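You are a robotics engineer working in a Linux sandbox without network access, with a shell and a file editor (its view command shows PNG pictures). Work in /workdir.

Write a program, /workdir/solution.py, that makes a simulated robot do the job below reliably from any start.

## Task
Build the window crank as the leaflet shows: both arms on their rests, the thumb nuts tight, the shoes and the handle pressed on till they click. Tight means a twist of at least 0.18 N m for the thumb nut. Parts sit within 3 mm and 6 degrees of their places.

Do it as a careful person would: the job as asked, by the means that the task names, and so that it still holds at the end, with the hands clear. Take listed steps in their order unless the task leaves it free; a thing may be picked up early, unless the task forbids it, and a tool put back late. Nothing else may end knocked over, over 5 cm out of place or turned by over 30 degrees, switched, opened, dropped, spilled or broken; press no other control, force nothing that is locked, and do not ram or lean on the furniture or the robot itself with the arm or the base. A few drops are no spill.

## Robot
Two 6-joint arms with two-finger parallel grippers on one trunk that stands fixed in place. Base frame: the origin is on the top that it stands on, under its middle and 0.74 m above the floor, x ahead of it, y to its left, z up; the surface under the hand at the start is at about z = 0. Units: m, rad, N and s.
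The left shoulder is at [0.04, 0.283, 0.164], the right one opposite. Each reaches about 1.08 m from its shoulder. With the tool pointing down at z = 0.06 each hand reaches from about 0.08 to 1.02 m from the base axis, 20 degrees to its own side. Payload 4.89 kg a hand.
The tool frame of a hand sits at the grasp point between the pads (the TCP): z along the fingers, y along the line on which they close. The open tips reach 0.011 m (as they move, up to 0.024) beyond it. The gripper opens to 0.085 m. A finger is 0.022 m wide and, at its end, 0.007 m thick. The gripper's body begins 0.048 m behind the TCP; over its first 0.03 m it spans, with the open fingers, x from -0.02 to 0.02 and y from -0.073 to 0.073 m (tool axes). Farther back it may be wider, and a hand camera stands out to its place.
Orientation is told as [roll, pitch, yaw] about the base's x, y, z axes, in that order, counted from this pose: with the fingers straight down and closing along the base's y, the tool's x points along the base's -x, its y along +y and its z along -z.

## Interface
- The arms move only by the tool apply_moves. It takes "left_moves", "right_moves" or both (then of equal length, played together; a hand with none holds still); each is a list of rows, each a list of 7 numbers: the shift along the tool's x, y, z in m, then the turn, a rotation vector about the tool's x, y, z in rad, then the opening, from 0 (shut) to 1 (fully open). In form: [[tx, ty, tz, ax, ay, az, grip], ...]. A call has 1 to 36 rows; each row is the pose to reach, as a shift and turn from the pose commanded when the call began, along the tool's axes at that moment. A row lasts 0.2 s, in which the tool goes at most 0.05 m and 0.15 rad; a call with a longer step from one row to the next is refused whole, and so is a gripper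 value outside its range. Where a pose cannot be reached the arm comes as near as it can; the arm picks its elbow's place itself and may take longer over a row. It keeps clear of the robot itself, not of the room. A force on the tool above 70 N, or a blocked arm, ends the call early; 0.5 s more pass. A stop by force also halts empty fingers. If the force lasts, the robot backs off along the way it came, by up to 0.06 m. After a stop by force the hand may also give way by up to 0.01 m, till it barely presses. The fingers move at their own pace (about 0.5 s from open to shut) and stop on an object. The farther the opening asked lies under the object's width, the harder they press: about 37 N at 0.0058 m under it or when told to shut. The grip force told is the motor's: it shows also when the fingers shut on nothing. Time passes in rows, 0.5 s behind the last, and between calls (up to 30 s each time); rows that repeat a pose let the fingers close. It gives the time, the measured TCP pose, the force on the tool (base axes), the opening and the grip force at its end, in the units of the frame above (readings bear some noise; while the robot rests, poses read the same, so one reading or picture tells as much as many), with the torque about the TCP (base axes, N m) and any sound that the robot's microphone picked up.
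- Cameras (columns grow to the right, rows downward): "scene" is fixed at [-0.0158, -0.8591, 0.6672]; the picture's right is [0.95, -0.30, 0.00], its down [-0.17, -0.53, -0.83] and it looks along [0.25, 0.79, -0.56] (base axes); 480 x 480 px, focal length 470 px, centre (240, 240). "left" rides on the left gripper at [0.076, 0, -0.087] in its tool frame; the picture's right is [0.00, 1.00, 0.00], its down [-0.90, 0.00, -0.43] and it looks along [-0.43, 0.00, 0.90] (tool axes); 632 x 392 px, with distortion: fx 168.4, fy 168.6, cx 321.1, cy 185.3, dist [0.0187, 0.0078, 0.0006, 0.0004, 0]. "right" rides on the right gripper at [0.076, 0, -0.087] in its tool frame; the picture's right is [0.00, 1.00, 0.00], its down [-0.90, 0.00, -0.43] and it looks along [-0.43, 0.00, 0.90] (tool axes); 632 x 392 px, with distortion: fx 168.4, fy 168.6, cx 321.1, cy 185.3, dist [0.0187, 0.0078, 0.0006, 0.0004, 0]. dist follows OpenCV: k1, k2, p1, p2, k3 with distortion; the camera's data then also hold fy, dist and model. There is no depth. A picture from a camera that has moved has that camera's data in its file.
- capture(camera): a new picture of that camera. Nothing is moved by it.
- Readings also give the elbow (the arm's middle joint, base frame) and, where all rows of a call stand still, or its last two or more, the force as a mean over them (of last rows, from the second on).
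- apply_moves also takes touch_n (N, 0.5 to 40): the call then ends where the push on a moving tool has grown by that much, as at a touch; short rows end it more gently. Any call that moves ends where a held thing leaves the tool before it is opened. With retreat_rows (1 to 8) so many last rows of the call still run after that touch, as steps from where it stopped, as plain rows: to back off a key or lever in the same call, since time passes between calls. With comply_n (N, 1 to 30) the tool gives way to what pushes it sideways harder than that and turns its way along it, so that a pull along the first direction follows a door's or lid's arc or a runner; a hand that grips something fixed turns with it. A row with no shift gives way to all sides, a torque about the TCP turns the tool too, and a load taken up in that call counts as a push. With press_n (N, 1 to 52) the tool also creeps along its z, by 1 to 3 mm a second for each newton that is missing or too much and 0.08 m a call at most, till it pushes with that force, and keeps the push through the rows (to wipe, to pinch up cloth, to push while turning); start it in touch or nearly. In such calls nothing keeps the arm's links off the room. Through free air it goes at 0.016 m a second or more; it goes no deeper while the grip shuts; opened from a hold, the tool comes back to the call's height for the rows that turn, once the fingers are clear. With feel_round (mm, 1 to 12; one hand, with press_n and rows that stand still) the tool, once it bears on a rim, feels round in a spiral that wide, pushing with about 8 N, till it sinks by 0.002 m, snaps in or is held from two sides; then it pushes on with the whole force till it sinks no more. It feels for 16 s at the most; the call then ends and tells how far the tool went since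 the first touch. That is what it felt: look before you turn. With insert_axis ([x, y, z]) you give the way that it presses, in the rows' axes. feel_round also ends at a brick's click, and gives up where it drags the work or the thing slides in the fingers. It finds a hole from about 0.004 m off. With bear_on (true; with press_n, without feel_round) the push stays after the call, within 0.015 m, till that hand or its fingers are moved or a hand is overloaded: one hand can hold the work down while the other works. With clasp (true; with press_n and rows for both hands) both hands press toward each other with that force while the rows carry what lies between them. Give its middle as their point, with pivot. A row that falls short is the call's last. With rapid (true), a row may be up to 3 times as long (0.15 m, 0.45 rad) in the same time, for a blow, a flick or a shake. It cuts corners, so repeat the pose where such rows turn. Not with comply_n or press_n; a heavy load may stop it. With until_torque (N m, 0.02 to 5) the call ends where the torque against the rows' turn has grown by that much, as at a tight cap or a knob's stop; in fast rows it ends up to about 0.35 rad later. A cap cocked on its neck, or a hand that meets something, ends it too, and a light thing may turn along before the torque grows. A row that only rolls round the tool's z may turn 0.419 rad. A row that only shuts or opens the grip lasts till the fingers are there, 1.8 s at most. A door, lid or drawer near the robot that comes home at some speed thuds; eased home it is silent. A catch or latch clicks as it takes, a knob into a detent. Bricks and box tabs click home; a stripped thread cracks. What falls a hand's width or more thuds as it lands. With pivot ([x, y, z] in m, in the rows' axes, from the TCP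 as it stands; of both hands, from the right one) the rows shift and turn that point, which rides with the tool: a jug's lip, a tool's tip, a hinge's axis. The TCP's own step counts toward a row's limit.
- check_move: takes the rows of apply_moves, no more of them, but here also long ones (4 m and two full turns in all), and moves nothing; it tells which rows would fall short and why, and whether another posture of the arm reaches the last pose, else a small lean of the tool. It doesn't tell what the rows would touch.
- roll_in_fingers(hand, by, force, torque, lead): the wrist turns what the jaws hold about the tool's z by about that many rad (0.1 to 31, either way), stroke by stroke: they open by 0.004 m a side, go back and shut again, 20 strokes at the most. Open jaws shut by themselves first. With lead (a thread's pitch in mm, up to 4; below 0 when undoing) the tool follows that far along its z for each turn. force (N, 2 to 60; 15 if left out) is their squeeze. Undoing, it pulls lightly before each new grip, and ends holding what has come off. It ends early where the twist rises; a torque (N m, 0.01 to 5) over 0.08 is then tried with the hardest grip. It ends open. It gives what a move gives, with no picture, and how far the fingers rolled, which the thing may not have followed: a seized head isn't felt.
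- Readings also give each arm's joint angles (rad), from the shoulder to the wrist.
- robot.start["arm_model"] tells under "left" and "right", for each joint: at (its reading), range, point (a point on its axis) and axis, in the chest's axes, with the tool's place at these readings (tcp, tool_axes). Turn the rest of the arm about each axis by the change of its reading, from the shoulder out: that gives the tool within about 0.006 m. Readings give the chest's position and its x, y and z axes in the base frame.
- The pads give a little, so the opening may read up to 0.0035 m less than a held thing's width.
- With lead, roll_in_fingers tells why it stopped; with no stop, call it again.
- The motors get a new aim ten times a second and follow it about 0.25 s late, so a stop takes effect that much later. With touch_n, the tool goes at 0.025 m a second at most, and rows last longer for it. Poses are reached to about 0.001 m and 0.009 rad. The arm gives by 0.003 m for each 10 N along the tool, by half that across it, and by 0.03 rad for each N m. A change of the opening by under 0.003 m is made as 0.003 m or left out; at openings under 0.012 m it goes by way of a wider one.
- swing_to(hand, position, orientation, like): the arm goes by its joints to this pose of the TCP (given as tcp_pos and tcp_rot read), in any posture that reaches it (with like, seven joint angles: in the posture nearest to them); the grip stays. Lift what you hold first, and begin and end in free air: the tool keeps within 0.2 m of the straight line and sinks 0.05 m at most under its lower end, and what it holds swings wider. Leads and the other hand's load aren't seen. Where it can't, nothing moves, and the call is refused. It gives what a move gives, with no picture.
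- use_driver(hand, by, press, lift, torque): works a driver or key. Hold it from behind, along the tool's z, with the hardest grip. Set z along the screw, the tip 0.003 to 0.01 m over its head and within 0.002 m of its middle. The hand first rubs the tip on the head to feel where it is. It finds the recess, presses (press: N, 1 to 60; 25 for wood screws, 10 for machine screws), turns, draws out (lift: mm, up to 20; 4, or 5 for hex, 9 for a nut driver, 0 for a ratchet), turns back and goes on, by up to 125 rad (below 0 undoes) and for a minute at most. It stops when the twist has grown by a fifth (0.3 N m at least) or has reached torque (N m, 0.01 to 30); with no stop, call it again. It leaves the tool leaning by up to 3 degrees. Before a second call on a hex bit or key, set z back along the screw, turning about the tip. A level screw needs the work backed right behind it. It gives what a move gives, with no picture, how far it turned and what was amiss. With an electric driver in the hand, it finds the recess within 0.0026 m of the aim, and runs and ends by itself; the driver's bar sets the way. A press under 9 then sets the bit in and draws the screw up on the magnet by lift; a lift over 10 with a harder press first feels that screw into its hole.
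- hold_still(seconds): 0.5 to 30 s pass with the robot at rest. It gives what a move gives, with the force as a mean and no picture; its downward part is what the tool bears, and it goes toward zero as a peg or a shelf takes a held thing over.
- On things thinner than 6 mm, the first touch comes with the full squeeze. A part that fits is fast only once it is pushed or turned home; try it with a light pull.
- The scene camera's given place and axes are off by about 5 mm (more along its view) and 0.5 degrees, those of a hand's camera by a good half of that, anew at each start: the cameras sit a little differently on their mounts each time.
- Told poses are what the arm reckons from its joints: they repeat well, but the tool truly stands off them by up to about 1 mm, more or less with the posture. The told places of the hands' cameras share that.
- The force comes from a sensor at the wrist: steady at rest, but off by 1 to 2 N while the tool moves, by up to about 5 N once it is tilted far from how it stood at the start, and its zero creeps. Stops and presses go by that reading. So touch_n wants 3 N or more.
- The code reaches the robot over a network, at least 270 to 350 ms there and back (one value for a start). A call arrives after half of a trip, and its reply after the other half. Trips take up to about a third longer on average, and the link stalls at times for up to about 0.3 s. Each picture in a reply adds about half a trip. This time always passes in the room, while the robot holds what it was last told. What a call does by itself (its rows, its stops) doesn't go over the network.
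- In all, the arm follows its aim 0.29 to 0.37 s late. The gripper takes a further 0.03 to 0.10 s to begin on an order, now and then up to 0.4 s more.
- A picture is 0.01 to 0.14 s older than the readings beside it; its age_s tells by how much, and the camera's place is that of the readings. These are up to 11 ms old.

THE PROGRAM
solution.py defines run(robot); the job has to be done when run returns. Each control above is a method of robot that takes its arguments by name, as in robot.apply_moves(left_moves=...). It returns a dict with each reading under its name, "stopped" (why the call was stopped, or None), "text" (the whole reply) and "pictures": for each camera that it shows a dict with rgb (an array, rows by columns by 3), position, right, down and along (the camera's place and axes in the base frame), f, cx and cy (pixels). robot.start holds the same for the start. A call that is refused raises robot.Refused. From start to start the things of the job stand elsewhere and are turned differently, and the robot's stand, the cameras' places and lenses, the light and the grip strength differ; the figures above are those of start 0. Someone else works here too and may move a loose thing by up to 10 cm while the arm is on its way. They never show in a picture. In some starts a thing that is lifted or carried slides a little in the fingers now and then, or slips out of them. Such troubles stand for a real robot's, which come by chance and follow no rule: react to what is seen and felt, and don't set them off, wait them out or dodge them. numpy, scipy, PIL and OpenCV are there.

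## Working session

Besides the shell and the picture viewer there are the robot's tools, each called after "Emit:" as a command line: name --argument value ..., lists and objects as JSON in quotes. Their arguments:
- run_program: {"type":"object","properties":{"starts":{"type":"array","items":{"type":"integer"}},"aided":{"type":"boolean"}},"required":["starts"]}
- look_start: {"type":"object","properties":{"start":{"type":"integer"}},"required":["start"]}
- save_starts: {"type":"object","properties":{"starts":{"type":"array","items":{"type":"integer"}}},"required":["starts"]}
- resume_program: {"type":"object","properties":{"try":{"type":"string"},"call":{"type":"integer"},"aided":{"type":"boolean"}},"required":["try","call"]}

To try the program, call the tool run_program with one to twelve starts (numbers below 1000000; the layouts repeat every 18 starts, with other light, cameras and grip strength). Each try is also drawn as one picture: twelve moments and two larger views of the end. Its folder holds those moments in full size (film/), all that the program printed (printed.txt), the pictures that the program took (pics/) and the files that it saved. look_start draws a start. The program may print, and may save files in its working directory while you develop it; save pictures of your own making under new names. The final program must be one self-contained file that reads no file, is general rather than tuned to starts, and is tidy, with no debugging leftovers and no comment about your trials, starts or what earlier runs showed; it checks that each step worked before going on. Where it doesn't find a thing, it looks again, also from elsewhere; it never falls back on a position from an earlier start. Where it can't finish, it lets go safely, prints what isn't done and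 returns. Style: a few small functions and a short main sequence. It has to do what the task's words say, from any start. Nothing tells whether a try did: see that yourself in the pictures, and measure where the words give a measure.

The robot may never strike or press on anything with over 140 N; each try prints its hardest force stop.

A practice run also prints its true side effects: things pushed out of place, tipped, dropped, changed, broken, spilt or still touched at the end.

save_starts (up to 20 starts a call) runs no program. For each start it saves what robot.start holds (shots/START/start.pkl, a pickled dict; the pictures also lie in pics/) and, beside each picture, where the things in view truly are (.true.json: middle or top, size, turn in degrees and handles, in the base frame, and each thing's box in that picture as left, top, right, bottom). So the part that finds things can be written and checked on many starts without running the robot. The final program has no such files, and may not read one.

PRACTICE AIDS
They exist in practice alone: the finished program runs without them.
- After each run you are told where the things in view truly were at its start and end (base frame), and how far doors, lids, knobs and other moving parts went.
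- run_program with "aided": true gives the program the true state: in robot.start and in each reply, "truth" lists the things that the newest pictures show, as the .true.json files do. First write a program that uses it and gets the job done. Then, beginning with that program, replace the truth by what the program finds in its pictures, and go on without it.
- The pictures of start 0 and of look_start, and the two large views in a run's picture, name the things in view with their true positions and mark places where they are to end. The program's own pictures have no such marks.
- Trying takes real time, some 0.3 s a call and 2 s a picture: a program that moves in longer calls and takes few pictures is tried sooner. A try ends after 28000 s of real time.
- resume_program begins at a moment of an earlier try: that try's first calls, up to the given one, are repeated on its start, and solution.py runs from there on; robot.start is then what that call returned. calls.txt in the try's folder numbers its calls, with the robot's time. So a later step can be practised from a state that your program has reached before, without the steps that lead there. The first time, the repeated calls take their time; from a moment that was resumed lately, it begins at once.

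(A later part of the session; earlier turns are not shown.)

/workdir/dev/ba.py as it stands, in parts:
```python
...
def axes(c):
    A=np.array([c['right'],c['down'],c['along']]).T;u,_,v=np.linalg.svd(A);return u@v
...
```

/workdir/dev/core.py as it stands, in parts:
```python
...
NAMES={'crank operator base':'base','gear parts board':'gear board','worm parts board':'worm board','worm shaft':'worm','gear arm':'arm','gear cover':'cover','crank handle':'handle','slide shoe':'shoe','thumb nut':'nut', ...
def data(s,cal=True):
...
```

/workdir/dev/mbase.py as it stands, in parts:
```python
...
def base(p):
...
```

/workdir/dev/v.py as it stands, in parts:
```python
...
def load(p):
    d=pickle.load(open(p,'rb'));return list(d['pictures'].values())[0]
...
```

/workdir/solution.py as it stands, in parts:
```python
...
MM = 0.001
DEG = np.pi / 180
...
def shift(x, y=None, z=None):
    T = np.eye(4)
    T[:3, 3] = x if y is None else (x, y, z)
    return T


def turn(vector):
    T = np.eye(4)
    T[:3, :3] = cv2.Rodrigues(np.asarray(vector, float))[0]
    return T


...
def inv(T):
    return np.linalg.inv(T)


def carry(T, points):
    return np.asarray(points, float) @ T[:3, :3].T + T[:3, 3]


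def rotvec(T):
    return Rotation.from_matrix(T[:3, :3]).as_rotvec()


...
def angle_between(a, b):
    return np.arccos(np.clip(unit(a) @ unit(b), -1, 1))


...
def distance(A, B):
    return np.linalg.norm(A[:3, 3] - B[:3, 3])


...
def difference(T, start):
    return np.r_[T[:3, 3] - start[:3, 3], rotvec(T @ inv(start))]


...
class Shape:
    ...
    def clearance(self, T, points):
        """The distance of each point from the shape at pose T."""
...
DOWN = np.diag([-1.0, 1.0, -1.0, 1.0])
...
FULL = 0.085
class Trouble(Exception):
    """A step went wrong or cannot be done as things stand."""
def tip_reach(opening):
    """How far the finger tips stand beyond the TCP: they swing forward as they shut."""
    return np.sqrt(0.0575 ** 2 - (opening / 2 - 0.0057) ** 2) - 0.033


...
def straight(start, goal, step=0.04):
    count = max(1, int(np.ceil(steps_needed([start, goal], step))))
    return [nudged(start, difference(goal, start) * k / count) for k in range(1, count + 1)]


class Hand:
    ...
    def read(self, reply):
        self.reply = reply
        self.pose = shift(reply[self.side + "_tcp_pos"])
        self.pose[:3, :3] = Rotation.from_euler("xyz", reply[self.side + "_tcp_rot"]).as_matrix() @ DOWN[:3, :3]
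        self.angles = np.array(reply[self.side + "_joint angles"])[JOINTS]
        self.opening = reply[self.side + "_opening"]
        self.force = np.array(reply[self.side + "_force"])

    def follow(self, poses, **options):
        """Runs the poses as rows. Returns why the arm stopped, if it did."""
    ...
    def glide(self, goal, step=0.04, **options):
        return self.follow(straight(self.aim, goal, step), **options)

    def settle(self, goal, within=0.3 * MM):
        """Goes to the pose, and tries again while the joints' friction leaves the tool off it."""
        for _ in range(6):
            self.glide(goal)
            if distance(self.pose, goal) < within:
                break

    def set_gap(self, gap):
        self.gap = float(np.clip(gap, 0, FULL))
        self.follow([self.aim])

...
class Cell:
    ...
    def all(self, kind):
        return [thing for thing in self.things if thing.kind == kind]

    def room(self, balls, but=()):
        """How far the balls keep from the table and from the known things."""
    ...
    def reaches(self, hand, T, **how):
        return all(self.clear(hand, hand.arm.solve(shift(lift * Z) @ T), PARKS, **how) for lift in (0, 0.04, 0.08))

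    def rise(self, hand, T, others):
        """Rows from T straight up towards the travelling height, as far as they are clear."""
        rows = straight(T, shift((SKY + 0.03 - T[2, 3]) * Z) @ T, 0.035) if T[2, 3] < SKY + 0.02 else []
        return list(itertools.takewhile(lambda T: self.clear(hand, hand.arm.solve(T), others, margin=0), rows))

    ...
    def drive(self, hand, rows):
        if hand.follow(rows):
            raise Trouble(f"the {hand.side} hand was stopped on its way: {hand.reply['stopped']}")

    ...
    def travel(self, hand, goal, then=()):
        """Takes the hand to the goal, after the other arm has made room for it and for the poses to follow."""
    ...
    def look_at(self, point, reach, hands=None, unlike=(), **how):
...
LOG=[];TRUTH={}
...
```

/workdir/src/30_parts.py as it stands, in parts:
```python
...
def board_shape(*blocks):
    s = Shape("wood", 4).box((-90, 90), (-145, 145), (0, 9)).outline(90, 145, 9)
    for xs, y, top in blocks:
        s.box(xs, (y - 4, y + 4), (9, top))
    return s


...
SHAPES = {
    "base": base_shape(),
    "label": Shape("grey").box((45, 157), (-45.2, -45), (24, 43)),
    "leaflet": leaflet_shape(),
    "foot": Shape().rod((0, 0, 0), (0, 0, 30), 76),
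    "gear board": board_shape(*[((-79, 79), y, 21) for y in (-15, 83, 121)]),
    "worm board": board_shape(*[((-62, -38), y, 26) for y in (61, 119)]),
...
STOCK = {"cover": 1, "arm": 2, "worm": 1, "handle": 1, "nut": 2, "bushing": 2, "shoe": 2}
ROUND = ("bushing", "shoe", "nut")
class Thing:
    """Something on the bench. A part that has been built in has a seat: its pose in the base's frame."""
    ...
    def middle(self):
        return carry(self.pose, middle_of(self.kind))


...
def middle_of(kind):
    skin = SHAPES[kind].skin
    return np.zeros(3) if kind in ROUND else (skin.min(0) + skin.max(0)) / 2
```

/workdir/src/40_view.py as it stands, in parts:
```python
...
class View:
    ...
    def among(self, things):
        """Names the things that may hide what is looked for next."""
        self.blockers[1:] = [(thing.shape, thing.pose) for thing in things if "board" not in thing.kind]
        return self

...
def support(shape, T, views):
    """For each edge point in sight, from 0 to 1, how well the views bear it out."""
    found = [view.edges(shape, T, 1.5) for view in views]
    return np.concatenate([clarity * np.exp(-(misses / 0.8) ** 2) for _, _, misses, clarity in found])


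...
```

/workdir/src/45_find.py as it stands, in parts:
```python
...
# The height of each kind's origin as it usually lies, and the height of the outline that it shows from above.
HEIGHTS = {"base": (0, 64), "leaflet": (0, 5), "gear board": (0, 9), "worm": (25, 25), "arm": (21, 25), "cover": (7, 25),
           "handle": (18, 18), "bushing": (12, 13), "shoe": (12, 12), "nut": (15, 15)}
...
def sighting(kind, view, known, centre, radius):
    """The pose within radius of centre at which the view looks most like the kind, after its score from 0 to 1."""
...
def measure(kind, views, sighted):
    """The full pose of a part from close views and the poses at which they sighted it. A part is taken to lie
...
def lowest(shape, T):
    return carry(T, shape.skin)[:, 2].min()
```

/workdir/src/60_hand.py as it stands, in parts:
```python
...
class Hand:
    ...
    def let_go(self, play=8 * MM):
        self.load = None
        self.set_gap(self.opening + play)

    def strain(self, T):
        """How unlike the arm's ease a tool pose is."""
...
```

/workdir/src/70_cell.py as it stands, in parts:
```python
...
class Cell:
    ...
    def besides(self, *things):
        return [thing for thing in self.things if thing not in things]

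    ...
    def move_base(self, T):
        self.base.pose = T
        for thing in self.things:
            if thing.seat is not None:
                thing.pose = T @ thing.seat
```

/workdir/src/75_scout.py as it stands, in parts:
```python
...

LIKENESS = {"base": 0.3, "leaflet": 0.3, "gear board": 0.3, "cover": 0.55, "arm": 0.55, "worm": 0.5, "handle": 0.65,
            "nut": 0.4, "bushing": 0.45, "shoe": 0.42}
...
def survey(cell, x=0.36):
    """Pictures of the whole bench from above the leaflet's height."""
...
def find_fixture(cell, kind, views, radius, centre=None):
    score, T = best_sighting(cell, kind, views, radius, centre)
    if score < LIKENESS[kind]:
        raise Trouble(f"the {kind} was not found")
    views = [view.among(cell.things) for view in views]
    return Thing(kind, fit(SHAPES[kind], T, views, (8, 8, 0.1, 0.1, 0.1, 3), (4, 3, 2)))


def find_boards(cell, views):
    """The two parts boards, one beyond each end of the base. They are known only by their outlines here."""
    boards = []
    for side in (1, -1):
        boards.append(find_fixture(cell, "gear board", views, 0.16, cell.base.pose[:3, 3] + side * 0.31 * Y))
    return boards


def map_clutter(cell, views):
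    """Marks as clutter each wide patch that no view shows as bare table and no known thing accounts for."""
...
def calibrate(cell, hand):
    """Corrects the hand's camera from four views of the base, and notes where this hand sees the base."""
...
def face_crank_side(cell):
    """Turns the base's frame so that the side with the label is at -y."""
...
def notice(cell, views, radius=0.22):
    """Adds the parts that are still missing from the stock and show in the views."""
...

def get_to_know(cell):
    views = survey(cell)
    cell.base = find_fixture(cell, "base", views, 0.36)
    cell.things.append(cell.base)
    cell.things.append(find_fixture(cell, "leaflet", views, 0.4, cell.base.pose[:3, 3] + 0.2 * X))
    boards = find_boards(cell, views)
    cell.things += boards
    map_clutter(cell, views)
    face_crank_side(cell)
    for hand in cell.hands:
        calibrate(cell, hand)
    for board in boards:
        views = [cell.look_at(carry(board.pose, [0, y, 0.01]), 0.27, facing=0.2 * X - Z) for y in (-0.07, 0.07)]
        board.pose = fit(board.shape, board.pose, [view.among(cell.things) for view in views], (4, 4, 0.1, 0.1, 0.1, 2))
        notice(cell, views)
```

View /tmp/a.png

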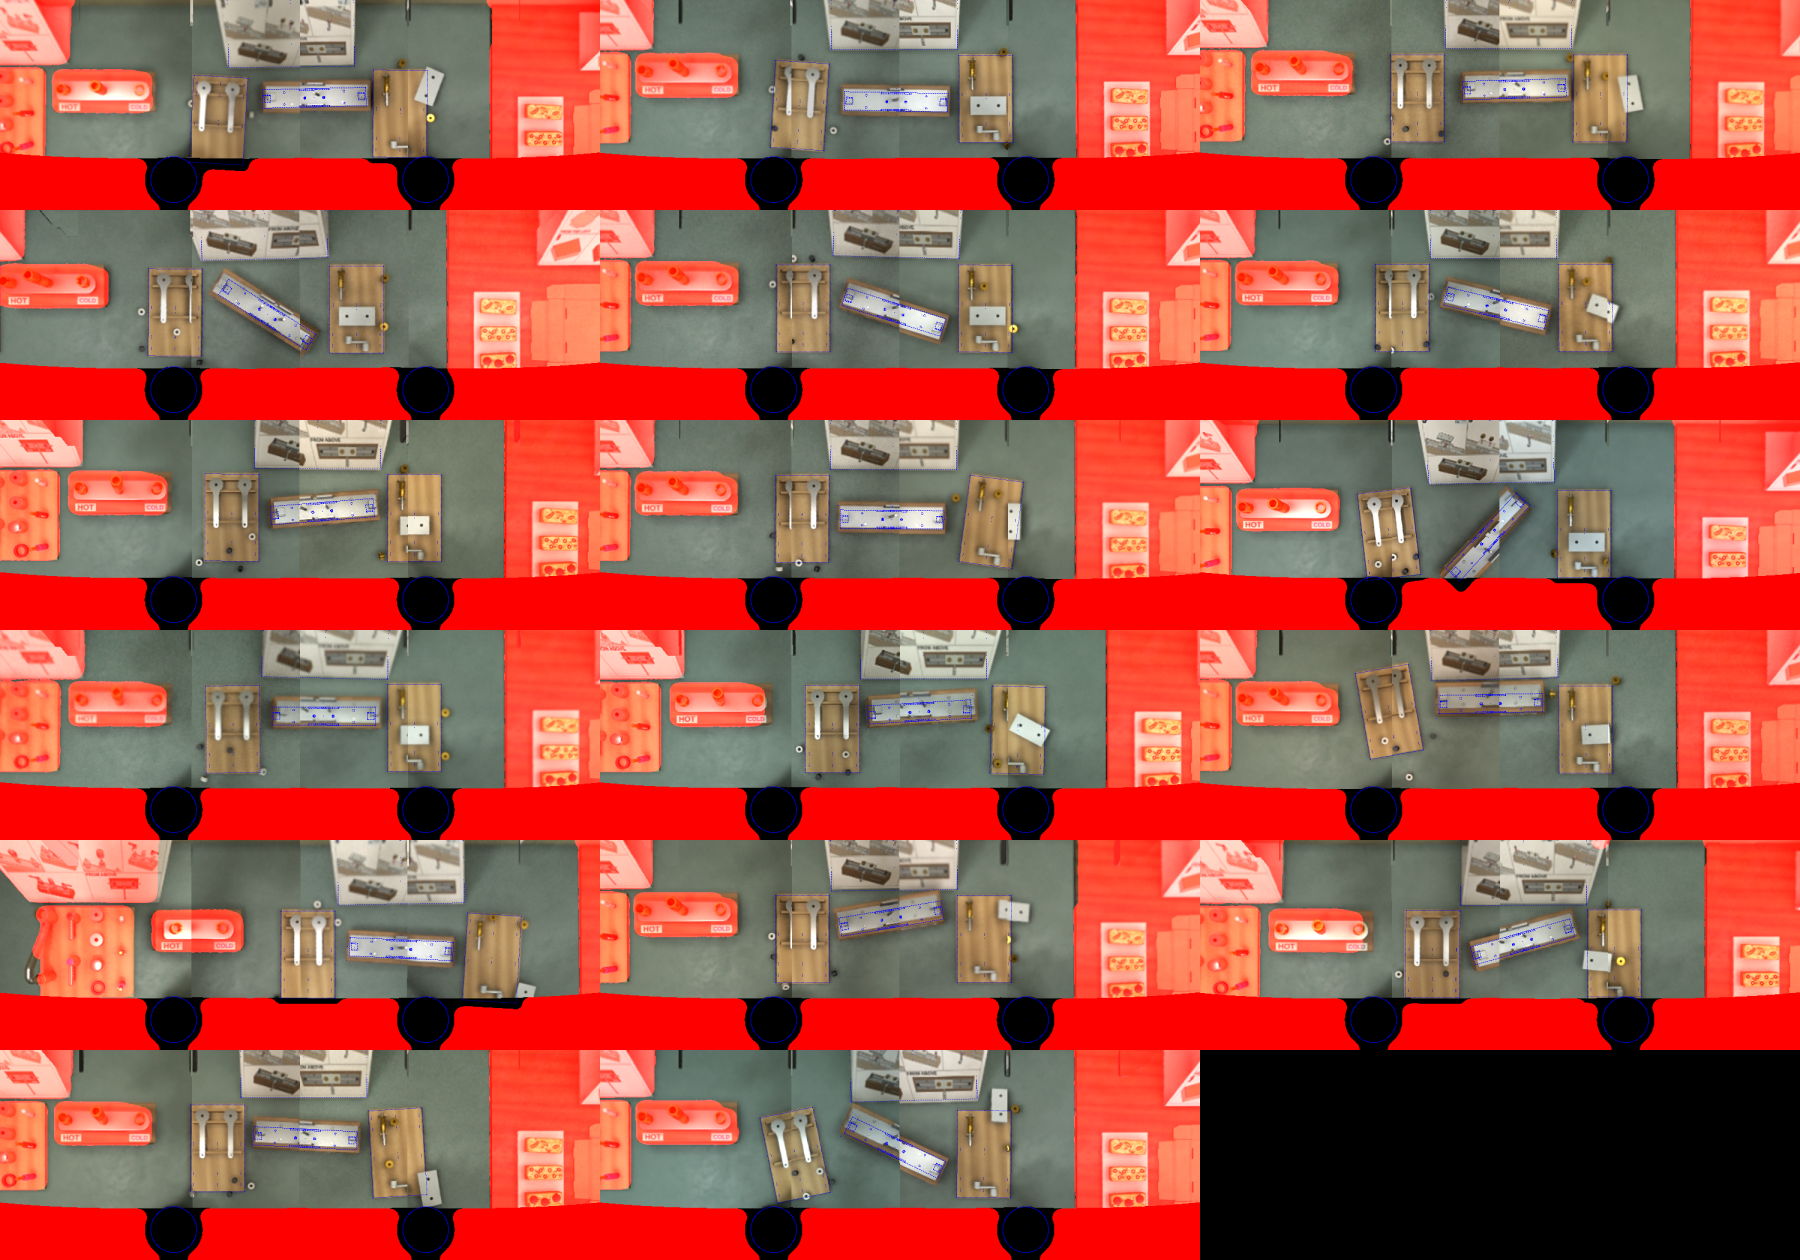

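```bash
cd /workdir; python3 - <<'E'
def sub(f,a,b):
    s=open(f).read();assert a in s,(f,a);open(f,'w').write(s.replace(a,b))
sub('src/30_parts.py','''    "gear board": board''','''    "board": board_shape(),
    "gear board": board''')
sub('src/45_find.py','"gear board": (0, 9)','"board": (0, 9)')
sub('src/75_scout.py','"gear board": 0.3','"board": 0.3')
sub('src/75_scout.py','''def find_boards(cell, views):
    """The two parts boards, one beyond each end of the base. They are known only by their outlines here."""
    boards = []
    for side in (1, -1):
        boards.append(find_fixture(cell, "gear board", views, 0.16, cell.base.pose[:3, 3] + side * 0.31 * Y))
    return boards


''','')
s=open('src/75_scout.py').read()
s=s[:s.index('def get_to_know')]+'''def take_stock(cell, board):
    """Looks over a parts board and around it, and tells from the parts on it where its rails or cradles are."""
    views = [cell.look_at(carry(board.pose, [0, y, 0.01]), 0.27, facing=0.2 * X - Z) for y in (-0.07, 0.07)]
    board.pose = fit(board.shape, board.pose, [view.among(cell.things) for view in views], (4, 4, 0.1, 0.1, 0.1, 2))
    notice(cell, views)
    for kind, name in (("worm", "worm board"), ("arm", "gear board")):
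        for x, y, _ in (carry(inv(board.pose), part.middle) for part in cell.all(kind)):
            if abs(x) < 0.09 and abs(y) < 0.145:
                board.shape, board.pose = SHAPES[name], board.pose @ turn(np.pi * (y < 0) * Z)


def get_to_know(cell):
    views = survey(cell)
    cell.base = find_fixture(cell, "base", views, 0.36)
    cell.things.append(cell.base)
    for kind, offset, radius in (("leaflet", 0.2 * X, 0.35), ("board", 0.31 * Y, 0.18), ("board", -0.31 * Y, 0.18)):
        cell.things.append(find_fixture(cell, kind, views, radius, cell.base.pose[:3, 3] + offset))
    map_clutter(cell, views)
    face_crank_side(cell)
    for hand in cell.hands:
        calibrate(cell, hand)
    for board in cell.all("board"):
        take_stock(cell, board)


def loose(cell, kind):
    return [part for part in cell.all(kind) if part.seat is None]


def search(cell, kind, around):
    """Looks for a missing part, first around the given point and then all over the job's part of the bench."""
    spots = [np.array([x, cell.base.pose[1, 3] + y, 0]) for x in (0.16, 0.42) for y in (-0.45, -0.22, 0, 0.22, 0.45)]
    spots = [around * [1, 1, 0], *sorted(spots, key=lambda spot: np.linalg.norm(spot - around))]
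    for facing, spot in itertools.product((0.2 * X - Z, -0.4 * X - Z), spots):
        if loose(cell, kind):
            return
        with contextlib.suppress(NoWay):
            notice(cell, [cell.look_at(spot, 0.28, facing=facing)])
    if not loose(cell, kind):
        raise Trouble(f"no loose {kind} was found")


def inspect(cell, part):
    """Measures a loose part from close by, following it if it has been moved. Returns whether it was there."""
    kind, views, sighted = part.kind, [], []
    for _ in range(6):
        hands = [views[0].hand] if views else None
        view = cell.look_at(part.middle, 0.125 + 0.5 * part.shape.size, hands, views)
        for radius in (0.03, 0.15):
            score, T = sighting(kind, view, cell.besides(part), part.middle, radius)
            if score > LIKENESS[kind]:
                break
        else:
            break
        if np.linalg.norm(carry(T, middle_of(kind)) - part.middle) > 0.03:
            part.pose, views, sighted = T, [], []
            continue
        views.append(view)
        sighted.append(T)
        if len(views) > 1:
            part.pose = measure(kind, [view.among(cell.besides(part)) for view in views], sighted)
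            if len(views) > 2 or abs(part.pose[2, 2]) > np.cos(1 * DEG):
                return True
    cell.things.remove(part)
    return False


def locate(cell, kind, near):
    """The loose part of the kind that lies nearest to the point, freshly measured."""
    for _ in range(5):
        search(cell, kind, near)
        part = min(loose(cell, kind), key=lambda part: np.linalg.norm(part.middle - near))
        if inspect(cell, part):
            return part
        near = part.middle
    raise Trouble(f"no {kind} could be made out from close by")


'''
open('src/75_scout.py','w').write(s)
E
cat > src/80_handling.py <<'E'
# ---------------------------------------------------------------- taking and putting down

Grip = collections.namedtuple("Grip", "cost tool width")
Plan = collections.namedtuple("Plan", "hand grip goal")
PLAY = 9 * MM  # how much wider than a part the fingers open
SPINS = range(0, 360, 15)


def grips(width, points, spins, depths, leans=(0,), slides=(0,)):
    """Ways to grip a part of this width, in its frame (mm, degrees): from above at one of the points, with the tips so
    far past it. Earlier points and depths are preferred."""
    return [Grip(0.25 * points.index(point) + 0.5 * depths.index(depth) + abs(slide) / 8 + abs(lean) / 200,
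                 shift(np.multiply(point, MM)) @ turn(spin * DEG * Z) @ turn(lean * DEG * Y) @ DOWN
                 @ shift(slide * MM, 0, depth * MM - tip_reach(width * MM)), width * MM)
            for point, spin, depth, lean, slide in itertools.product(points, spins, depths, leans, slides)]


WIDTHS = {"bushing": 21.5, "shoe": 17.8, "nut": 25.6}
BUILDING_GRIPS = {
    "worm": grips(9.4, [(0, -49, 0), (0, -54, 0)], (90, 270), (5, 3), (0, -15, 15)),
    "bushing": grips(WIDTHS["bushing"], [(0, 0, 0)], SPINS, (3, 1), (0, -15, 15, -30, 30)),
    "arm": grips(16.2, [(x, 0, 2) for x in (48, 58, 68)], (0, 180), (5, 3, 0.5), (0, -15, 15)),
    "cover": grips(58.3, [(x, 0, 14) for x in (0, -12, 12, -24, 24)], (0, 180), (2.5,), (0, -15, 15, -30, 30)),
    "nut": grips(WIDTHS["nut"], [(0, 0, 0)], SPINS, (5, 3)),
    "shoe": grips(WIDTHS["shoe"], [(0, 0, 0)], SPINS, (3, 1), (0, -15, 15)),
}


def turning_grips(kind):
    """The grips with which a part may be turned over or moved to a better place."""
    if kind not in ROUND:
        return BUILDING_GRIPS[kind]
    return grips(WIDTHS[kind], [(0, 0, 0)], SPINS, (4, 2), range(-180, 180, 15), (0, -4, 4))


def lean_cost(T):
    return (angle_between(T[:3, 2], -Z) / (35 * DEG)) ** 2


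def fits(cell, hand, part, T, width, back):
    """Whether the hand can come to T along its fingers from this far back, close them there and rise."""
    gaps = (width, min(width + PLAY, FULL))
    return cell.reaches(hand, [T @ shift(0, 0, -back), T], 1.2 * MM, gaps=gaps, but=[part])


def plan(cell, part, grips, goals):
    """The best hand and grip with which the part can be taken where it lies and brought to one of the goals.
    Each goal is a cost and a pose of the part."""
    options = []
    for grip in grips:
        T, put = part.pose @ grip.tool, goals[0][1] @ grip.tool
        if abs(T[2, 1]) < 0.42 and max(T[2, 2], put[2, 2]) < -0.45:
            cost = grip.cost + lean_cost(put) + 3 * abs(T[2, 1]) + 0.3 * cell.dice.random()
            options += [(cost + hand.strain(T), hand, grip) for hand in cell.hands]
    misses = 0
    for cost, hand, grip in sorted(options, key=lambda option: option[0]):
        if cost < np.inf and misses < 30 and fits(cell, hand, part, part.pose @ grip.tool, grip.width, 0.035):
            costs = [extra + hand.strain(goal @ grip.tool) for extra, goal in goals]
            for k in np.argsort(costs)[:min(150, np.isfinite(costs).sum())]:
                if fits(cell, hand, part, goals[k][1] @ grip.tool, grip.width, 0.025):
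                    return Plan(hand, grip, goals[k][1])
            misses += 1
    return None


def refit(cell, thing, view, leeway, start=None, axes=np.eye(3), reaches=(4, 2.5, 1.5, 1.5)):
    """The thing's pose as the view shows it, and how well the view bears that out."""
    views = [view.among(cell.besides(thing))]
    T = fit(thing.shape, thing.pose if start is None else start, views, leeway, reaches, axes)
    found = support(thing.shape, T, views)
    return T, found.sum() / max(len(found), 10)


def check_hold(cell, hand, view, leeway):
    """Notes how the load lies in the fingers; the leeway goes by the tool's axes."""
    T, sureness = refit(cell, hand.load, view, leeway, axes=hand.pose[:3, :3])
    if sureness > 0.15:
        hand.load.pose, hand.hold = T, inv(hand.pose) @ T


def back_out(hand, way=0.03):
    hand.glide(hand.aim @ shift(0, 0, -way), 0.015)


def pick(cell, part, hand, grip):
    hand.set_gap(grip.width + PLAY)
    cell.travel(hand, part.pose @ grip.tool @ shift(0, 0, -0.035), [part.pose @ grip.tool])
    part.pose, sureness = refit(cell, part, cell.look(hand), (2.5, 2.5, 0.4, 0.1, 0.1, 2))
    if sureness < 0.15:
        raise Trouble(f"the {part.kind} is no longer where it was")
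    T = part.pose @ grip.tool
    hand.glide(T @ shift(0, 0, -0.02))
    hand.glide(T, 3 * MM, touch_n=5)
    if distance(hand.pose, T) < 2.5 * MM:
        hand.set_gap(0)
    if hand.gap or not -4.5 * MM < hand.opening - grip.width < 2 * MM:
        hand.set_gap(max(hand.opening, grip.width) + PLAY)
        back_out(hand)
        raise Trouble(f"the fingers did not close on the {part.kind}")
    hand.load, hand.hold = part, inv(hand.pose) @ part.pose
    check_hold(cell, hand, cell.look(hand), (2, 1.5, 0.5, 1, 1, 1.5))
    cell.drive(hand, straight(hand.aim, shift(0.03 * Z) @ hand.aim, 0.01))


def free_spots(cell, part, lie):
    """Places of bare table for the part, the nearest first, as goals for a plan."""
    goals, rest = [], -lowest(part.shape, lie)
    for x, y in itertools.product(np.arange(0.14, 0.5, 0.04), np.arange(-0.56, 0.57, 0.04) + cell.base.pose[1, 3]):
        around = np.array([[x, y, 0.05, 0]])
        if cell.room(around, [part]) > 0.049 and cell.room(around * [1, 1, 0.1, 1], [part]) > 0.0049:
            goals += [(4 * np.linalg.norm([x, y, 0] - part.middle) + drop / 10 + 8 * max(0, 0.24 - x),
                       shift(x, y, rest + drop * MM) @ turn(yaw * DEG * Z) @ lie)
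                      for yaw in range(0, 360, 30) for drop in (0.5, 4, 8)]
    return sorted(goals, key=lambda goal: goal[0])[:1500]


def put_down(cell, hand, goal):
    T = goal @ inv(hand.hold)
    cell.travel(hand, shift(0.025 * Z) @ T, [T])
    hand.glide(T, 2.5 * MM, touch_n=5)
    hand.let_go()
    back_out(hand)


def stands_ready(cell, part):
    """Whether a part lies so that it can be built in as it is gripped. A round one has to stand flat."""
    if part.kind not in ROUND:
        return part.pose[2, 2] > 0.8
    skin = carry(shift(MM * Z) @ part.pose, part.shape.skin)
    return part.pose[2, 2] > np.cos(1 * DEG) and all(board.shape.clearance(board.pose, skin).min() > 0.6 * MM
                                                     for board in cell.all("board"))


def fetch(cell, kind, goals):
    """Picks up a part of the kind so that it can go to one of the goals, after standing it up or moving it to a free
    place if need be."""
    near = goals[0][1][:3, 3]
    for _ in range(4):
        part = locate(cell, kind, near)
        if kind == "bushing" and part.pose[2, 2] < 0:
            part.pose = part.pose @ turn(np.pi * X)
        way = stands_ready(cell, part) and plan(cell, part, BUILDING_GRIPS[kind], goals)
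        if way:
            pick(cell, part, way.hand, way.grip)
            return way
        lie = turn(np.pi / 2 * X) if part.pose[2, 2] < -0.4 else np.eye(4)
        way = plan(cell, part, turning_grips(kind), free_spots(cell, part, lie))
        if not way:
            raise Trouble(f"the {kind} lies where no hand can take it")
        pick(cell, part, way.hand, way.grip)
        put_down(cell, way.hand, way.goal)
        near = part.middle
    raise Trouble(f"the {kind} could not be stood up")


E
cat > src/90_job.py <<'E'
# ---------------------------------------------------------------- building

STUDS = (-31.5 * MM, 31.5 * MM)


def check_base(cell, view):
    skew = view.hand.skew
    T, sureness = refit(cell, cell.base, view, (1.5, 1.5, 0.3, 0.03, 0.03, 0.3), cell.base.pose @ skew)
    if sureness < 0.2:
        raise Trouble("the base is no longer where it was")
    cell.move_base(T @ inv(skew))


def tool_for(cell, hand, seat, back=0.0, way=-Z):
    """The tool pose that holds the load so far short of its seat."""
    return cell.base.pose @ hand.skew @ shift(-back * way) @ seat @ inv(hand.hold)


def bring(cell, kind, seats, entry, drop=0.0):
    """Fetches a part and lines it up just short of where it first meets the work, entry above one of its seats."""
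    hand, _, goal = fetch(cell, kind, [(0, cell.base.pose @ shift(drop * Z) @ seat) for seat in seats])
    seat = shift(-drop * Z) @ inv(cell.base.pose) @ goal
    cell.travel(hand, tool_for(cell, hand, seat, entry + 0.008), [tool_for(cell, hand, seat, drop)])
    view = cell.look(hand)
    check_base(cell, view)
    check_hold(cell, hand, view, (0.7, 0.5, 2, 0.5, 2, 0.5))
    hand.settle(tool_for(cell, hand, seat, entry + 0.002))
    return hand, seat


def height_over(cell, hand, seat):
    return hand.pose[2, 3] - tool_for(cell, hand, seat)[2, 3]


def lower(cell, hand, seat, entry, drop=0.0):
    """Lowers the load to its seat, and feels for the hole if it stands on the rim."""
    hand.glide(tool_for(cell, hand, seat, entry - 0.004), 1 * MM, touch_n=5)
    if height_over(cell, hand, seat) > entry - 0.003:
        hand.follow([hand.aim] * 2, press_n=8, feel_round=4)
    hand.glide(shift((drop - 0.001 - height_over(cell, hand, seat)) * Z) @ hand.aim, 2 * MM, touch_n=8)
    if height_over(cell, hand, seat) > drop + 0.002:
        raise Trouble(f"the {hand.load.kind} does not go down to its seat")


def leave(cell, hand, seat):
    part = hand.load
    hand.let_go()
    part.seat = seat
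    cell.move_base(cell.base.pose)
    back_out(hand, 0.045)
    return part


def spun(seat):
    return [seat @ turn(spin * DEG * Z) for spin in SPINS]


def set_in(cell, kind, seats, entry, drop=0.0):
    hand, seat = bring(cell, kind, seats, entry, drop)
    lower(cell, hand, seat, entry, drop)
    leave(cell, hand, seat)
    cell.look(hand)


def screw_nut(cell, x):
    hand, seat = bring(cell, "nut", spun(shift(x, 0, 0.1104)), 0.0137)
    hand.glide(tool_for(cell, hand, seat, 0.005), 0.7 * MM, touch_n=4)
    cell.look(hand)
    for _ in range(3):
        hand.read(hand.robot.roll_in_fingers(hand=hand.side, by=31, force=20, torque=0.25, lead=1.25))
        hand.aim = hand.pose
        print(height_over(cell, hand, seat))
    hand.gap = hand.opening
    leave(cell, hand, seat)
    cell.look(hand)


STEPS = [
    ("the worm", lambda cell: set_in(cell, "worm", [shift(0, 0, 0.08)], 0.016)),
    *(("a bushing", lambda cell, x=x: set_in(cell, "bushing", spun(shift(x, 0, 0.071)), 0.0477, 0.012)) for x in STUDS),
    *(("an arm", lambda cell, x=x: set_in(cell, "arm", [shift(x, 0, 0.077) @ turn(np.pi * (x < 0) * Z)], 0.0357)) for x in STUDS),
    ("the cover", lambda cell: set_in(cell, "cover", [shift(0, 0, 0.081) @ turn(a * Z) for a in (0, np.pi)], 0.0317)),
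    *(("a nut", lambda cell, x=x: screw_nut(cell, x)) for x in STUDS[:1]),
]
E
cat > dev/trace.py <<'E'

# ================= dev tracing (not part of the final program)
import pickle,time,traceback,os,glob
np.set_printoptions(suppress=True,linewidth=170,precision=1)
CALLS=[0];LOG=[];VERB=int(os.environ.get('VERB',1))
class Rec:
    def __init__(s,r): s.r=r;s.start=r.start;s.Refused=r.Refused
    def __getattr__(s,n):
        def f(**k):
            d=getattr(s.r,n)(**k);CALLS[0]+=1
            side=k.get('hand') or k.get('camera') or ('left' if 'left_moves' in k else 'right')
            opts={a:b for a,b in k.items() if not a.endswith('_moves')}
            if n!='capture' and (d['stopped'] or (opts and list(opts)!=['touch_n']) or d.get('sound') or 'sound' in d['text']):
                extra=[l for l in d['text'].split('\n') if not l.startswith(('left_','right_','clock','chest'))]
                print(f"  #{CALLS[0]} {n[:5]} {side[0]} {opts} p{np.array(d[side+'_tcp_pos'])*1e3} f{np.array(d[side+'_force'])} o{d[side+'_opening']*1e3:.1f}",' | '.join(extra)[:420])
            return d
        return f
def pose_text(T): return f"{T[:3,3]*1e3} tilt{angle_between(T[:3,2],Z)/DEG:.0f}"
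def wrap(name,after):
    f=globals()[name]
    def g(*a,**k):
        t=time.process_time();r=f(*a,**k);after(r,time.process_time()-t,*a,**k);return r
    globals()[name]=g
def _refit(r,t,cell,thing,view,leeway,start=None,**k):
    d=difference(r[0],thing.pose if start is None else start)
    if 'axes' in k: d=np.r_[d[:3]@k['axes'],d[3:]@k['axes']]
    print(f"  #{CALLS[0]} refit {thing.kind}{' held' if 'axes' in k else ''} d{d[:3]*1e3} r{d[3:]/DEG} s{r[1]:.2f}");LOG[-1]['fits'].append((thing.kind,r[0]))
wrap('refit',_refit)
def _inspect(r,t,cell,part):
    print(f" #{CALLS[0]} inspect {part.kind} {r} {pose_text(part.pose)} {t:.0f}s")
    for e in LOG[-2:]: e['fits'].append((part.kind,part.pose))
wrap('inspect',_inspect)
wrap('plan',lambda r,t,cell,part,g,goals:print(f"  plan {part.kind} {t:.0f}s",r and f"{r.hand.side} cost{r.grip.cost:.1f} lean{angle_between((part.pose@r.grip.tool)[:3,2],-Z)/DEG:.0f}/{angle_between((r.goal@r.grip.tool)[:3,2],-Z)/DEG:.0f} goal{pose_text(r.goal)}"))
wrap('pick',lambda r,t,cell,part,hand,grip:print(f"  #{CALLS[0]} picked o{hand.opening*1e3:.1f}"))
wrap('calibrate',lambda r,t,cell,hand:print(f" cal {hand.side} skew{difference(hand.skew,np.eye(4))[:3]*1e3} base{cell.base.pose[:3,3]*1e3} yaw{rotvec(cell.base.pose)[2]/DEG:.1f}"))
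wrap('notice',lambda r,t,cell,*a,**k:print(f" #{CALLS[0]} notice {t:.0f}s",*[f"{p.kind[:3]}{(p.middle[:2]*1e3).round().astype(int)}" for p in cell.things if p.kind in STOCK and p.seat is None]))
_look=Cell.look
def look(self,hand):
    v=_look(self,hand);pic=dict(v.picture);pic['rgb']=None
    LOG.append(dict(call=CALLS[0],pic=pic,side=hand.side,opening=hand.opening,mount=hand.mount,hue=hand.table_hue,balls=v.balls.astype(np.float32),pose=hand.pose,things=[(t.kind,t.pose) for t in self.things],fits=[]))
    return v
Cell.look=look
def checkpoint(cell,k):
    pickle.dump(dict(k=k,calls=CALLS[0],things=[(t.kind,[n for n,s in SHAPES.items() if s is t.shape][0],t.pose,t.seat) for t in cell.things],gaps=cell.clutter_gaps.astype(np.float16),
        hands=[dict(mount=h.mount,table_hue=h.table_hue,skew=h.skew,gap=h.gap,aim=h.aim,arm=vars(h.arm)) for h in cell.hands]),open(f'ck{k}.pkl','wb'))
    print(f"== step {k} at call {CALLS[0]}")
def restore(robot,path):
    c=pickle.load(open(path,'rb'));CALLS[0]=c['calls']
    if 'arm_model' not in robot.start:
        s=pickle.load(open('/workdir/shots/0/start.pkl','rb'));robot.start=dict(robot.start,arm_model=s['arm_model'])
    cell=Cell(robot);cell.things=[]
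    for kind,sh,pose,seat in c['things']:
        t=Thing(kind,pose);t.shape=SHAPES[sh];t.seat=seat;cell.things.append(t)
    cell.base=cell.all('base')[0];cell.clutter_top,cell.clutter_gaps=.145,c['gaps'].astype(float)
    for h,d in zip(cell.hands,c['hands']): vars(h.arm).update(d.pop('arm'));vars(h).update(d)
    return cell,c['k']
def run(robot):
    robot=Rec(robot)
    try:
        if RESUME: cell,k0=restore(robot,RESUME)
        else: cell=Cell(robot);get_to_know(cell);k0=0
        for k,(name,step) in enumerate(STEPS):
            if k>=k0 and k<STOP: checkpoint(cell,k);print(name);step(cell)
        checkpoint(cell,min(STOP,len(STEPS)))
        if 'experiment' in globals(): experiment(cell)
    except Exception: print(traceback.format_exc()[-900:])
    finally: pickle.dump(LOG,open('log.pkl','wb'));print('cpu',round(time.process_time()),'calls',CALLS[0])
E
cat > mk <<'E'
#!/bin/bash
# mk [resume-checkpoint] [stop] [experiment-file]
cd /workdir; cat src/*.py dev/trace.py > solution.py; echo "RESUME=${1:+'$1'}${1:-None}" | sed "s/'\(.*\)'.*/'\1'/" >> solution.py; echo "STOP=${2:-99}" >> solution.py; [ -n "$3" ] && cat $3 >> solution.py; python3 -m py_compile solution.py; tail -n 2 solution.py | cut -c1-100
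E
chmod +x mk; ./mk; ./mk /workdir/x.pkl 3; ./mk
```

```text
RESUME=None
STOP=99
RESUME='/workdir/x.pkl'
STOP=3
RESUME=None
STOP=99
```

```bash
cd /workdir; cat > dev/mkworld.py <<'E'
# a world model of each layout, from the collected pictures, for offline planning tests
exec(open('/workdir/dev/core.py').read())
for s in map(int,sys.argv[1:]):
    d=data(s);vs=d['views']('survey');cell=Cell(types.SimpleNamespace(start=d['start']))
    cell.base=Thing('base',d['B']);cell.things.append(cell.base)
    for kind, offset, radius in (("leaflet", 0.2 * X, 0.35), ("board", 0.31 * Y, 0.18), ("board", -0.31 * Y, 0.18)):
        cell.things.append(find_fixture(cell, kind, vs, radius, cell.base.pose[:3, 3] + offset))
    global_=GROUND
    bare=np.zeros(GROUND.shape[:2],bool)
    map_clutter(cell,vs);cl=cell.clutter_gaps==0;cl[:100]=cl[100];cl[:100,np.abs(GROUND[0,:,1]-d['B'][1,3])<.55]=0
    gaps=PITCH*cv2.distanceTransform((~cl).astype(np.uint8),cv2.DIST_L2,5)
    seen={k:0 for k in STOCK}
    for t in d['truth']:
        kind=NAMES.get(t['name'])
        if kind not in STOCK or seen[kind]>=STOCK[kind]: continue
        seen[kind]+=1;vs=d['views']((t['name'],tuple(t['centre'])));c=np.array(t['centre']);S=[sighting(kind,v,[],c,.03) for v in vs]
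        if len(S)==2 and min(x[0] for x in S)>.3:
            T=measure(kind,vs,[x[1] for x in S])
            if np.linalg.norm(carry(T,middle_of(kind))-c)>.006: T=None
        else: T=None
        if kind in ROUND and (T is None or (t['tilt']==90 and kind=='nut')): T=shift(c)@turn(t['yaw']*DEG*Z)@turn(t['tilt']*DEG*X)
        if T is None:
            T={'worm':shift(c)@turn(t['yaw']*DEG*Z)@shift(0,.015,0),'arm':shift(*c[:2],.021)@turn(t['yaw']*DEG*Z)@shift(-.056,0,0),'cover':shift(*c[:2],.009)@turn(t['yaw']*DEG*Z),
               'handle':shift(*c[:2],.0184)@turn(-90*DEG*Z)@turn(np.pi*X)@shift(-middle_of('handle'))}[kind];print('guess',s,kind)
        cell.things.append(Thing(kind,T))
    sh=['gear board','worm board'];out=[]
    for t in cell.things:
        n=t.kind
        if n=='board':
            n=sh.pop(0)
            if t.pose[0,1]<0: t.pose=t.pose@turn(np.pi*Z)
        out.append((t.kind,n,t.pose))
    pickle.dump(dict(things=out,gaps=gaps.astype(np.float16),start={k:v for k,v in d['start'].items() if k not in('pictures','truth')}),open(f'/workdir/dev/world{s%18}.pkl','wb'))
E
cat > dev/tplan.py <<'E'
exec(open('/workdir/dev/core.py').read())
def world(k):
    w=pickle.load(open(f'/workdir/dev/world{k}.pkl','rb'));cell=Cell(types.SimpleNamespace(start=w['start']));cell.things=[]
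    for kind,n,T in w['things']:
        t=Thing(kind,T);t.shape=SHAPES[n];cell.things.append(t)
    cell.base=cell.all('base')[0];cell.clutter_top,cell.clutter_gaps=.145,w['gaps'].astype(float);return cell
lean=lambda T:angle_between(T[:3,2],-Z)/DEG
def seq():
    yield 'worm',[shift(0,0,.08)],0
    for x in STUDS: yield 'bushing',spun(shift(x,0,.071)),.012
    for x in STUDS: yield 'arm',[shift(x, 0, 0.077) @ turn(np.pi * (x < 0) * Z)],0
    yield 'cover',[shift(0, 0, 0.081) @ turn(a * Z) for a in (0, np.pi)],0
    for x in STUDS: yield 'nut',spun(shift(x,0,.1104)),0
    for x in (-.158,.158): yield 'shoe',spun(shift(x,0,.088)),0
if __name__=='__main__':
  for k in map(int,sys.argv[1:]):
    cell=world(k);o=[];t0=time.time()
    for kind,seats,drop in seq():
        goals=[(0,cell.base.pose@shift(drop*Z)@s) for s in seats];near=goals[0][1][:3,3]
        if not loose(cell,kind): o.append('none');continue
        part=min(loose(cell,kind),key=lambda p:np.linalg.norm(p.middle-near));txt=kind[0];t=time.time()
        for _ in range(4):
            if kind=='bushing' and part.pose[2,2]<0: part.pose=part.pose@turn(np.pi*X)
            way=stands_ready(cell,part) and plan(cell,part,BUILDING_GRIPS[kind],goals)
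            if way: txt+=f"{way.hand.side[0].upper()}{way.grip.cost:.1f}";break
            lie=turn(np.pi/2*X) if part.pose[2,2]<-.4 else np.eye(4)
            way=plan(cell,part,turning_grips(kind),free_spots(cell,part,lie))
            if not way: txt+='***FAIL';break
            txt+=f"[{way.hand.side[0]}{angle_between(part.pose[:3,2],Z)/DEG:.0f}:{lean(part.pose@way.grip.tool):.0f}/{lean(way.goal@way.grip.tool):.0f}]"
            part.pose=way.goal.copy();part.pose[2,3]-=lowest(part.shape,part.pose)
        part.seat=seats[0];cell.move_base(cell.base.pose);o.append(txt+(f'({time.time()-t:.0f}s)' if time.time()-t>3 else ''))
    print(k,*o)
E
(./py dev/mkworld.py 18 19 20 21 22 23 24 25 26 > /tmp/o1 2>&1; ./py dev/tplan.py 0 1 2 3 4 5 6 7 8 >>/tmp/o1 2>&1 ) & ./py dev/mkworld.py 27 28 29 30 31 32 33 34 35 > /tmp/o2 2>&1; ./py dev/tplan.py 9 10 11 12 13 14 15 16 17 >>/tmp/o2 2>&1; wait; cat /tmp/o1 /tmp/o2
```

```text
guess 24 arm
guess 24 arm
guess 24 worm
guess 24 cover
guess 24 handle
0 wR0.0 b***FAIL(5s) b[l33:18/15]L0.0 aL0.0 aL0.0 cR0.0 nR0.0 n[l0:15/15]R0.0 s[r0:0/0]R0.0 sR0.6
1 wR0.0 bL0.0 b[l36:21/15]L0.0 aL0.0 aL0.0 cR0.0 nR0.0 n[l11:4/15][r0:15/15][r0:15/15][r0:15/15] sL0.0 sR0.1
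2 wR0.0 bR0.0 b[r0:15/15]L0.6 aL0.0 aL0.0 cR0.0 n[r0:0/0]R0.0 nR0.0 sR0.0 s[r0:0/0]L0.0
3 wR0.0 b[r0:0/0]R0.0 bL0.0 aL0.0 aL0.0 cL0.0 nR0.0 nR0.0 s***FAIL sL0.1
4 wR0.0 bL0.0 bL0.0 aL0.0 aL0.0 cL0.0 nR0.0 n[l12:12/0]L0.0 sL0.0 s[r0:0/0]L0.0
5 wR0.0 b***FAIL(3s) bR0.6 aL0.0 aL0.0 cR0.0 nR0.0 n[r58:28/30]R0.0 sR0.0 sR0.1
6 wR0.0 bR0.0 bR0.0 aL0.0 aL0.0 cL0.0 n[r0:0/0]R0.0 n[l11:11/0]L0.0 s[r115:5/30]***FAIL(5s) sR0.1
7 wR0.0 bL0.0 bR0.0 aL0.0 aL0.0 cL0.0 n***FAIL nR0.0 s[l0:0/0]L0.0 s***FAIL(5s)
8 wR0.0 bR0.0 b***FAIL aL0.0 aL0.0 cR0.0 nL0.0 nR0.0 s***FAIL s[r0:0/0]R0.0
guess 29 handle
9 wL0.0 bR0.0 bR0.6 aR0.0 aL0.0 cL0.0 n[r53:38/15]R0.0 nL0.0 sR0.0 sR0.0
10 wR0.0 b[l38:23/15]L0.0 b[l86:56/30]R0.0(4s) aL0.0 aL0.0 cL0.0 nR0.0 n[r0:15/15][r0:15/15][r0:15/15][r0:15/15](3s) sR0.0 sR0.0
11 wR0.0 bL0.0 bR0.0 aL0.0 aL0.0 cR0.0 n[r52:22/30]R0.0 nL0.0 sL0.0 sR0.0
12 wR0.0 bR0.0 bR0.0 aL0.0 aL0.0 cL0.0 n***FAIL nR0.0 sR0.0 sR0.0
13 wR0.0 bR0.0 bR0.0 aR0.0 aL0.0 cR0.0 nR0.0 n[r0:0/0]R0.0 s[r0:0/0]R0.0 s***FAIL
14 wR0.0 bL0.0 b***FAIL aL0.0 aL0.0 cR0.0 nR0.0 n[r51:23/30]L0.0 s[l87:42/45]L0.0 s[r0:0/0]L0.0
15 wR0.0 bR0.0 bR0.0 aL0.0 aL0.0 cL0.0 nR0.0 n[r0:15/15]R0.0 sR0.0 s[r20:7/15]L0.0
16 wR0.0 bL0.0 b***FAIL aL0.0 aL0.0 c***FAIL nR0.0 nR0.0 s[l0:0/0]L0.0 s***FAIL(5s)
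17 wR0.0 bL0.0 bR0.0 aL0.0 aL0.0 cR0.0 nR0.0 nR0.0 s[r0:0/0]L0.0 sR0.0
```

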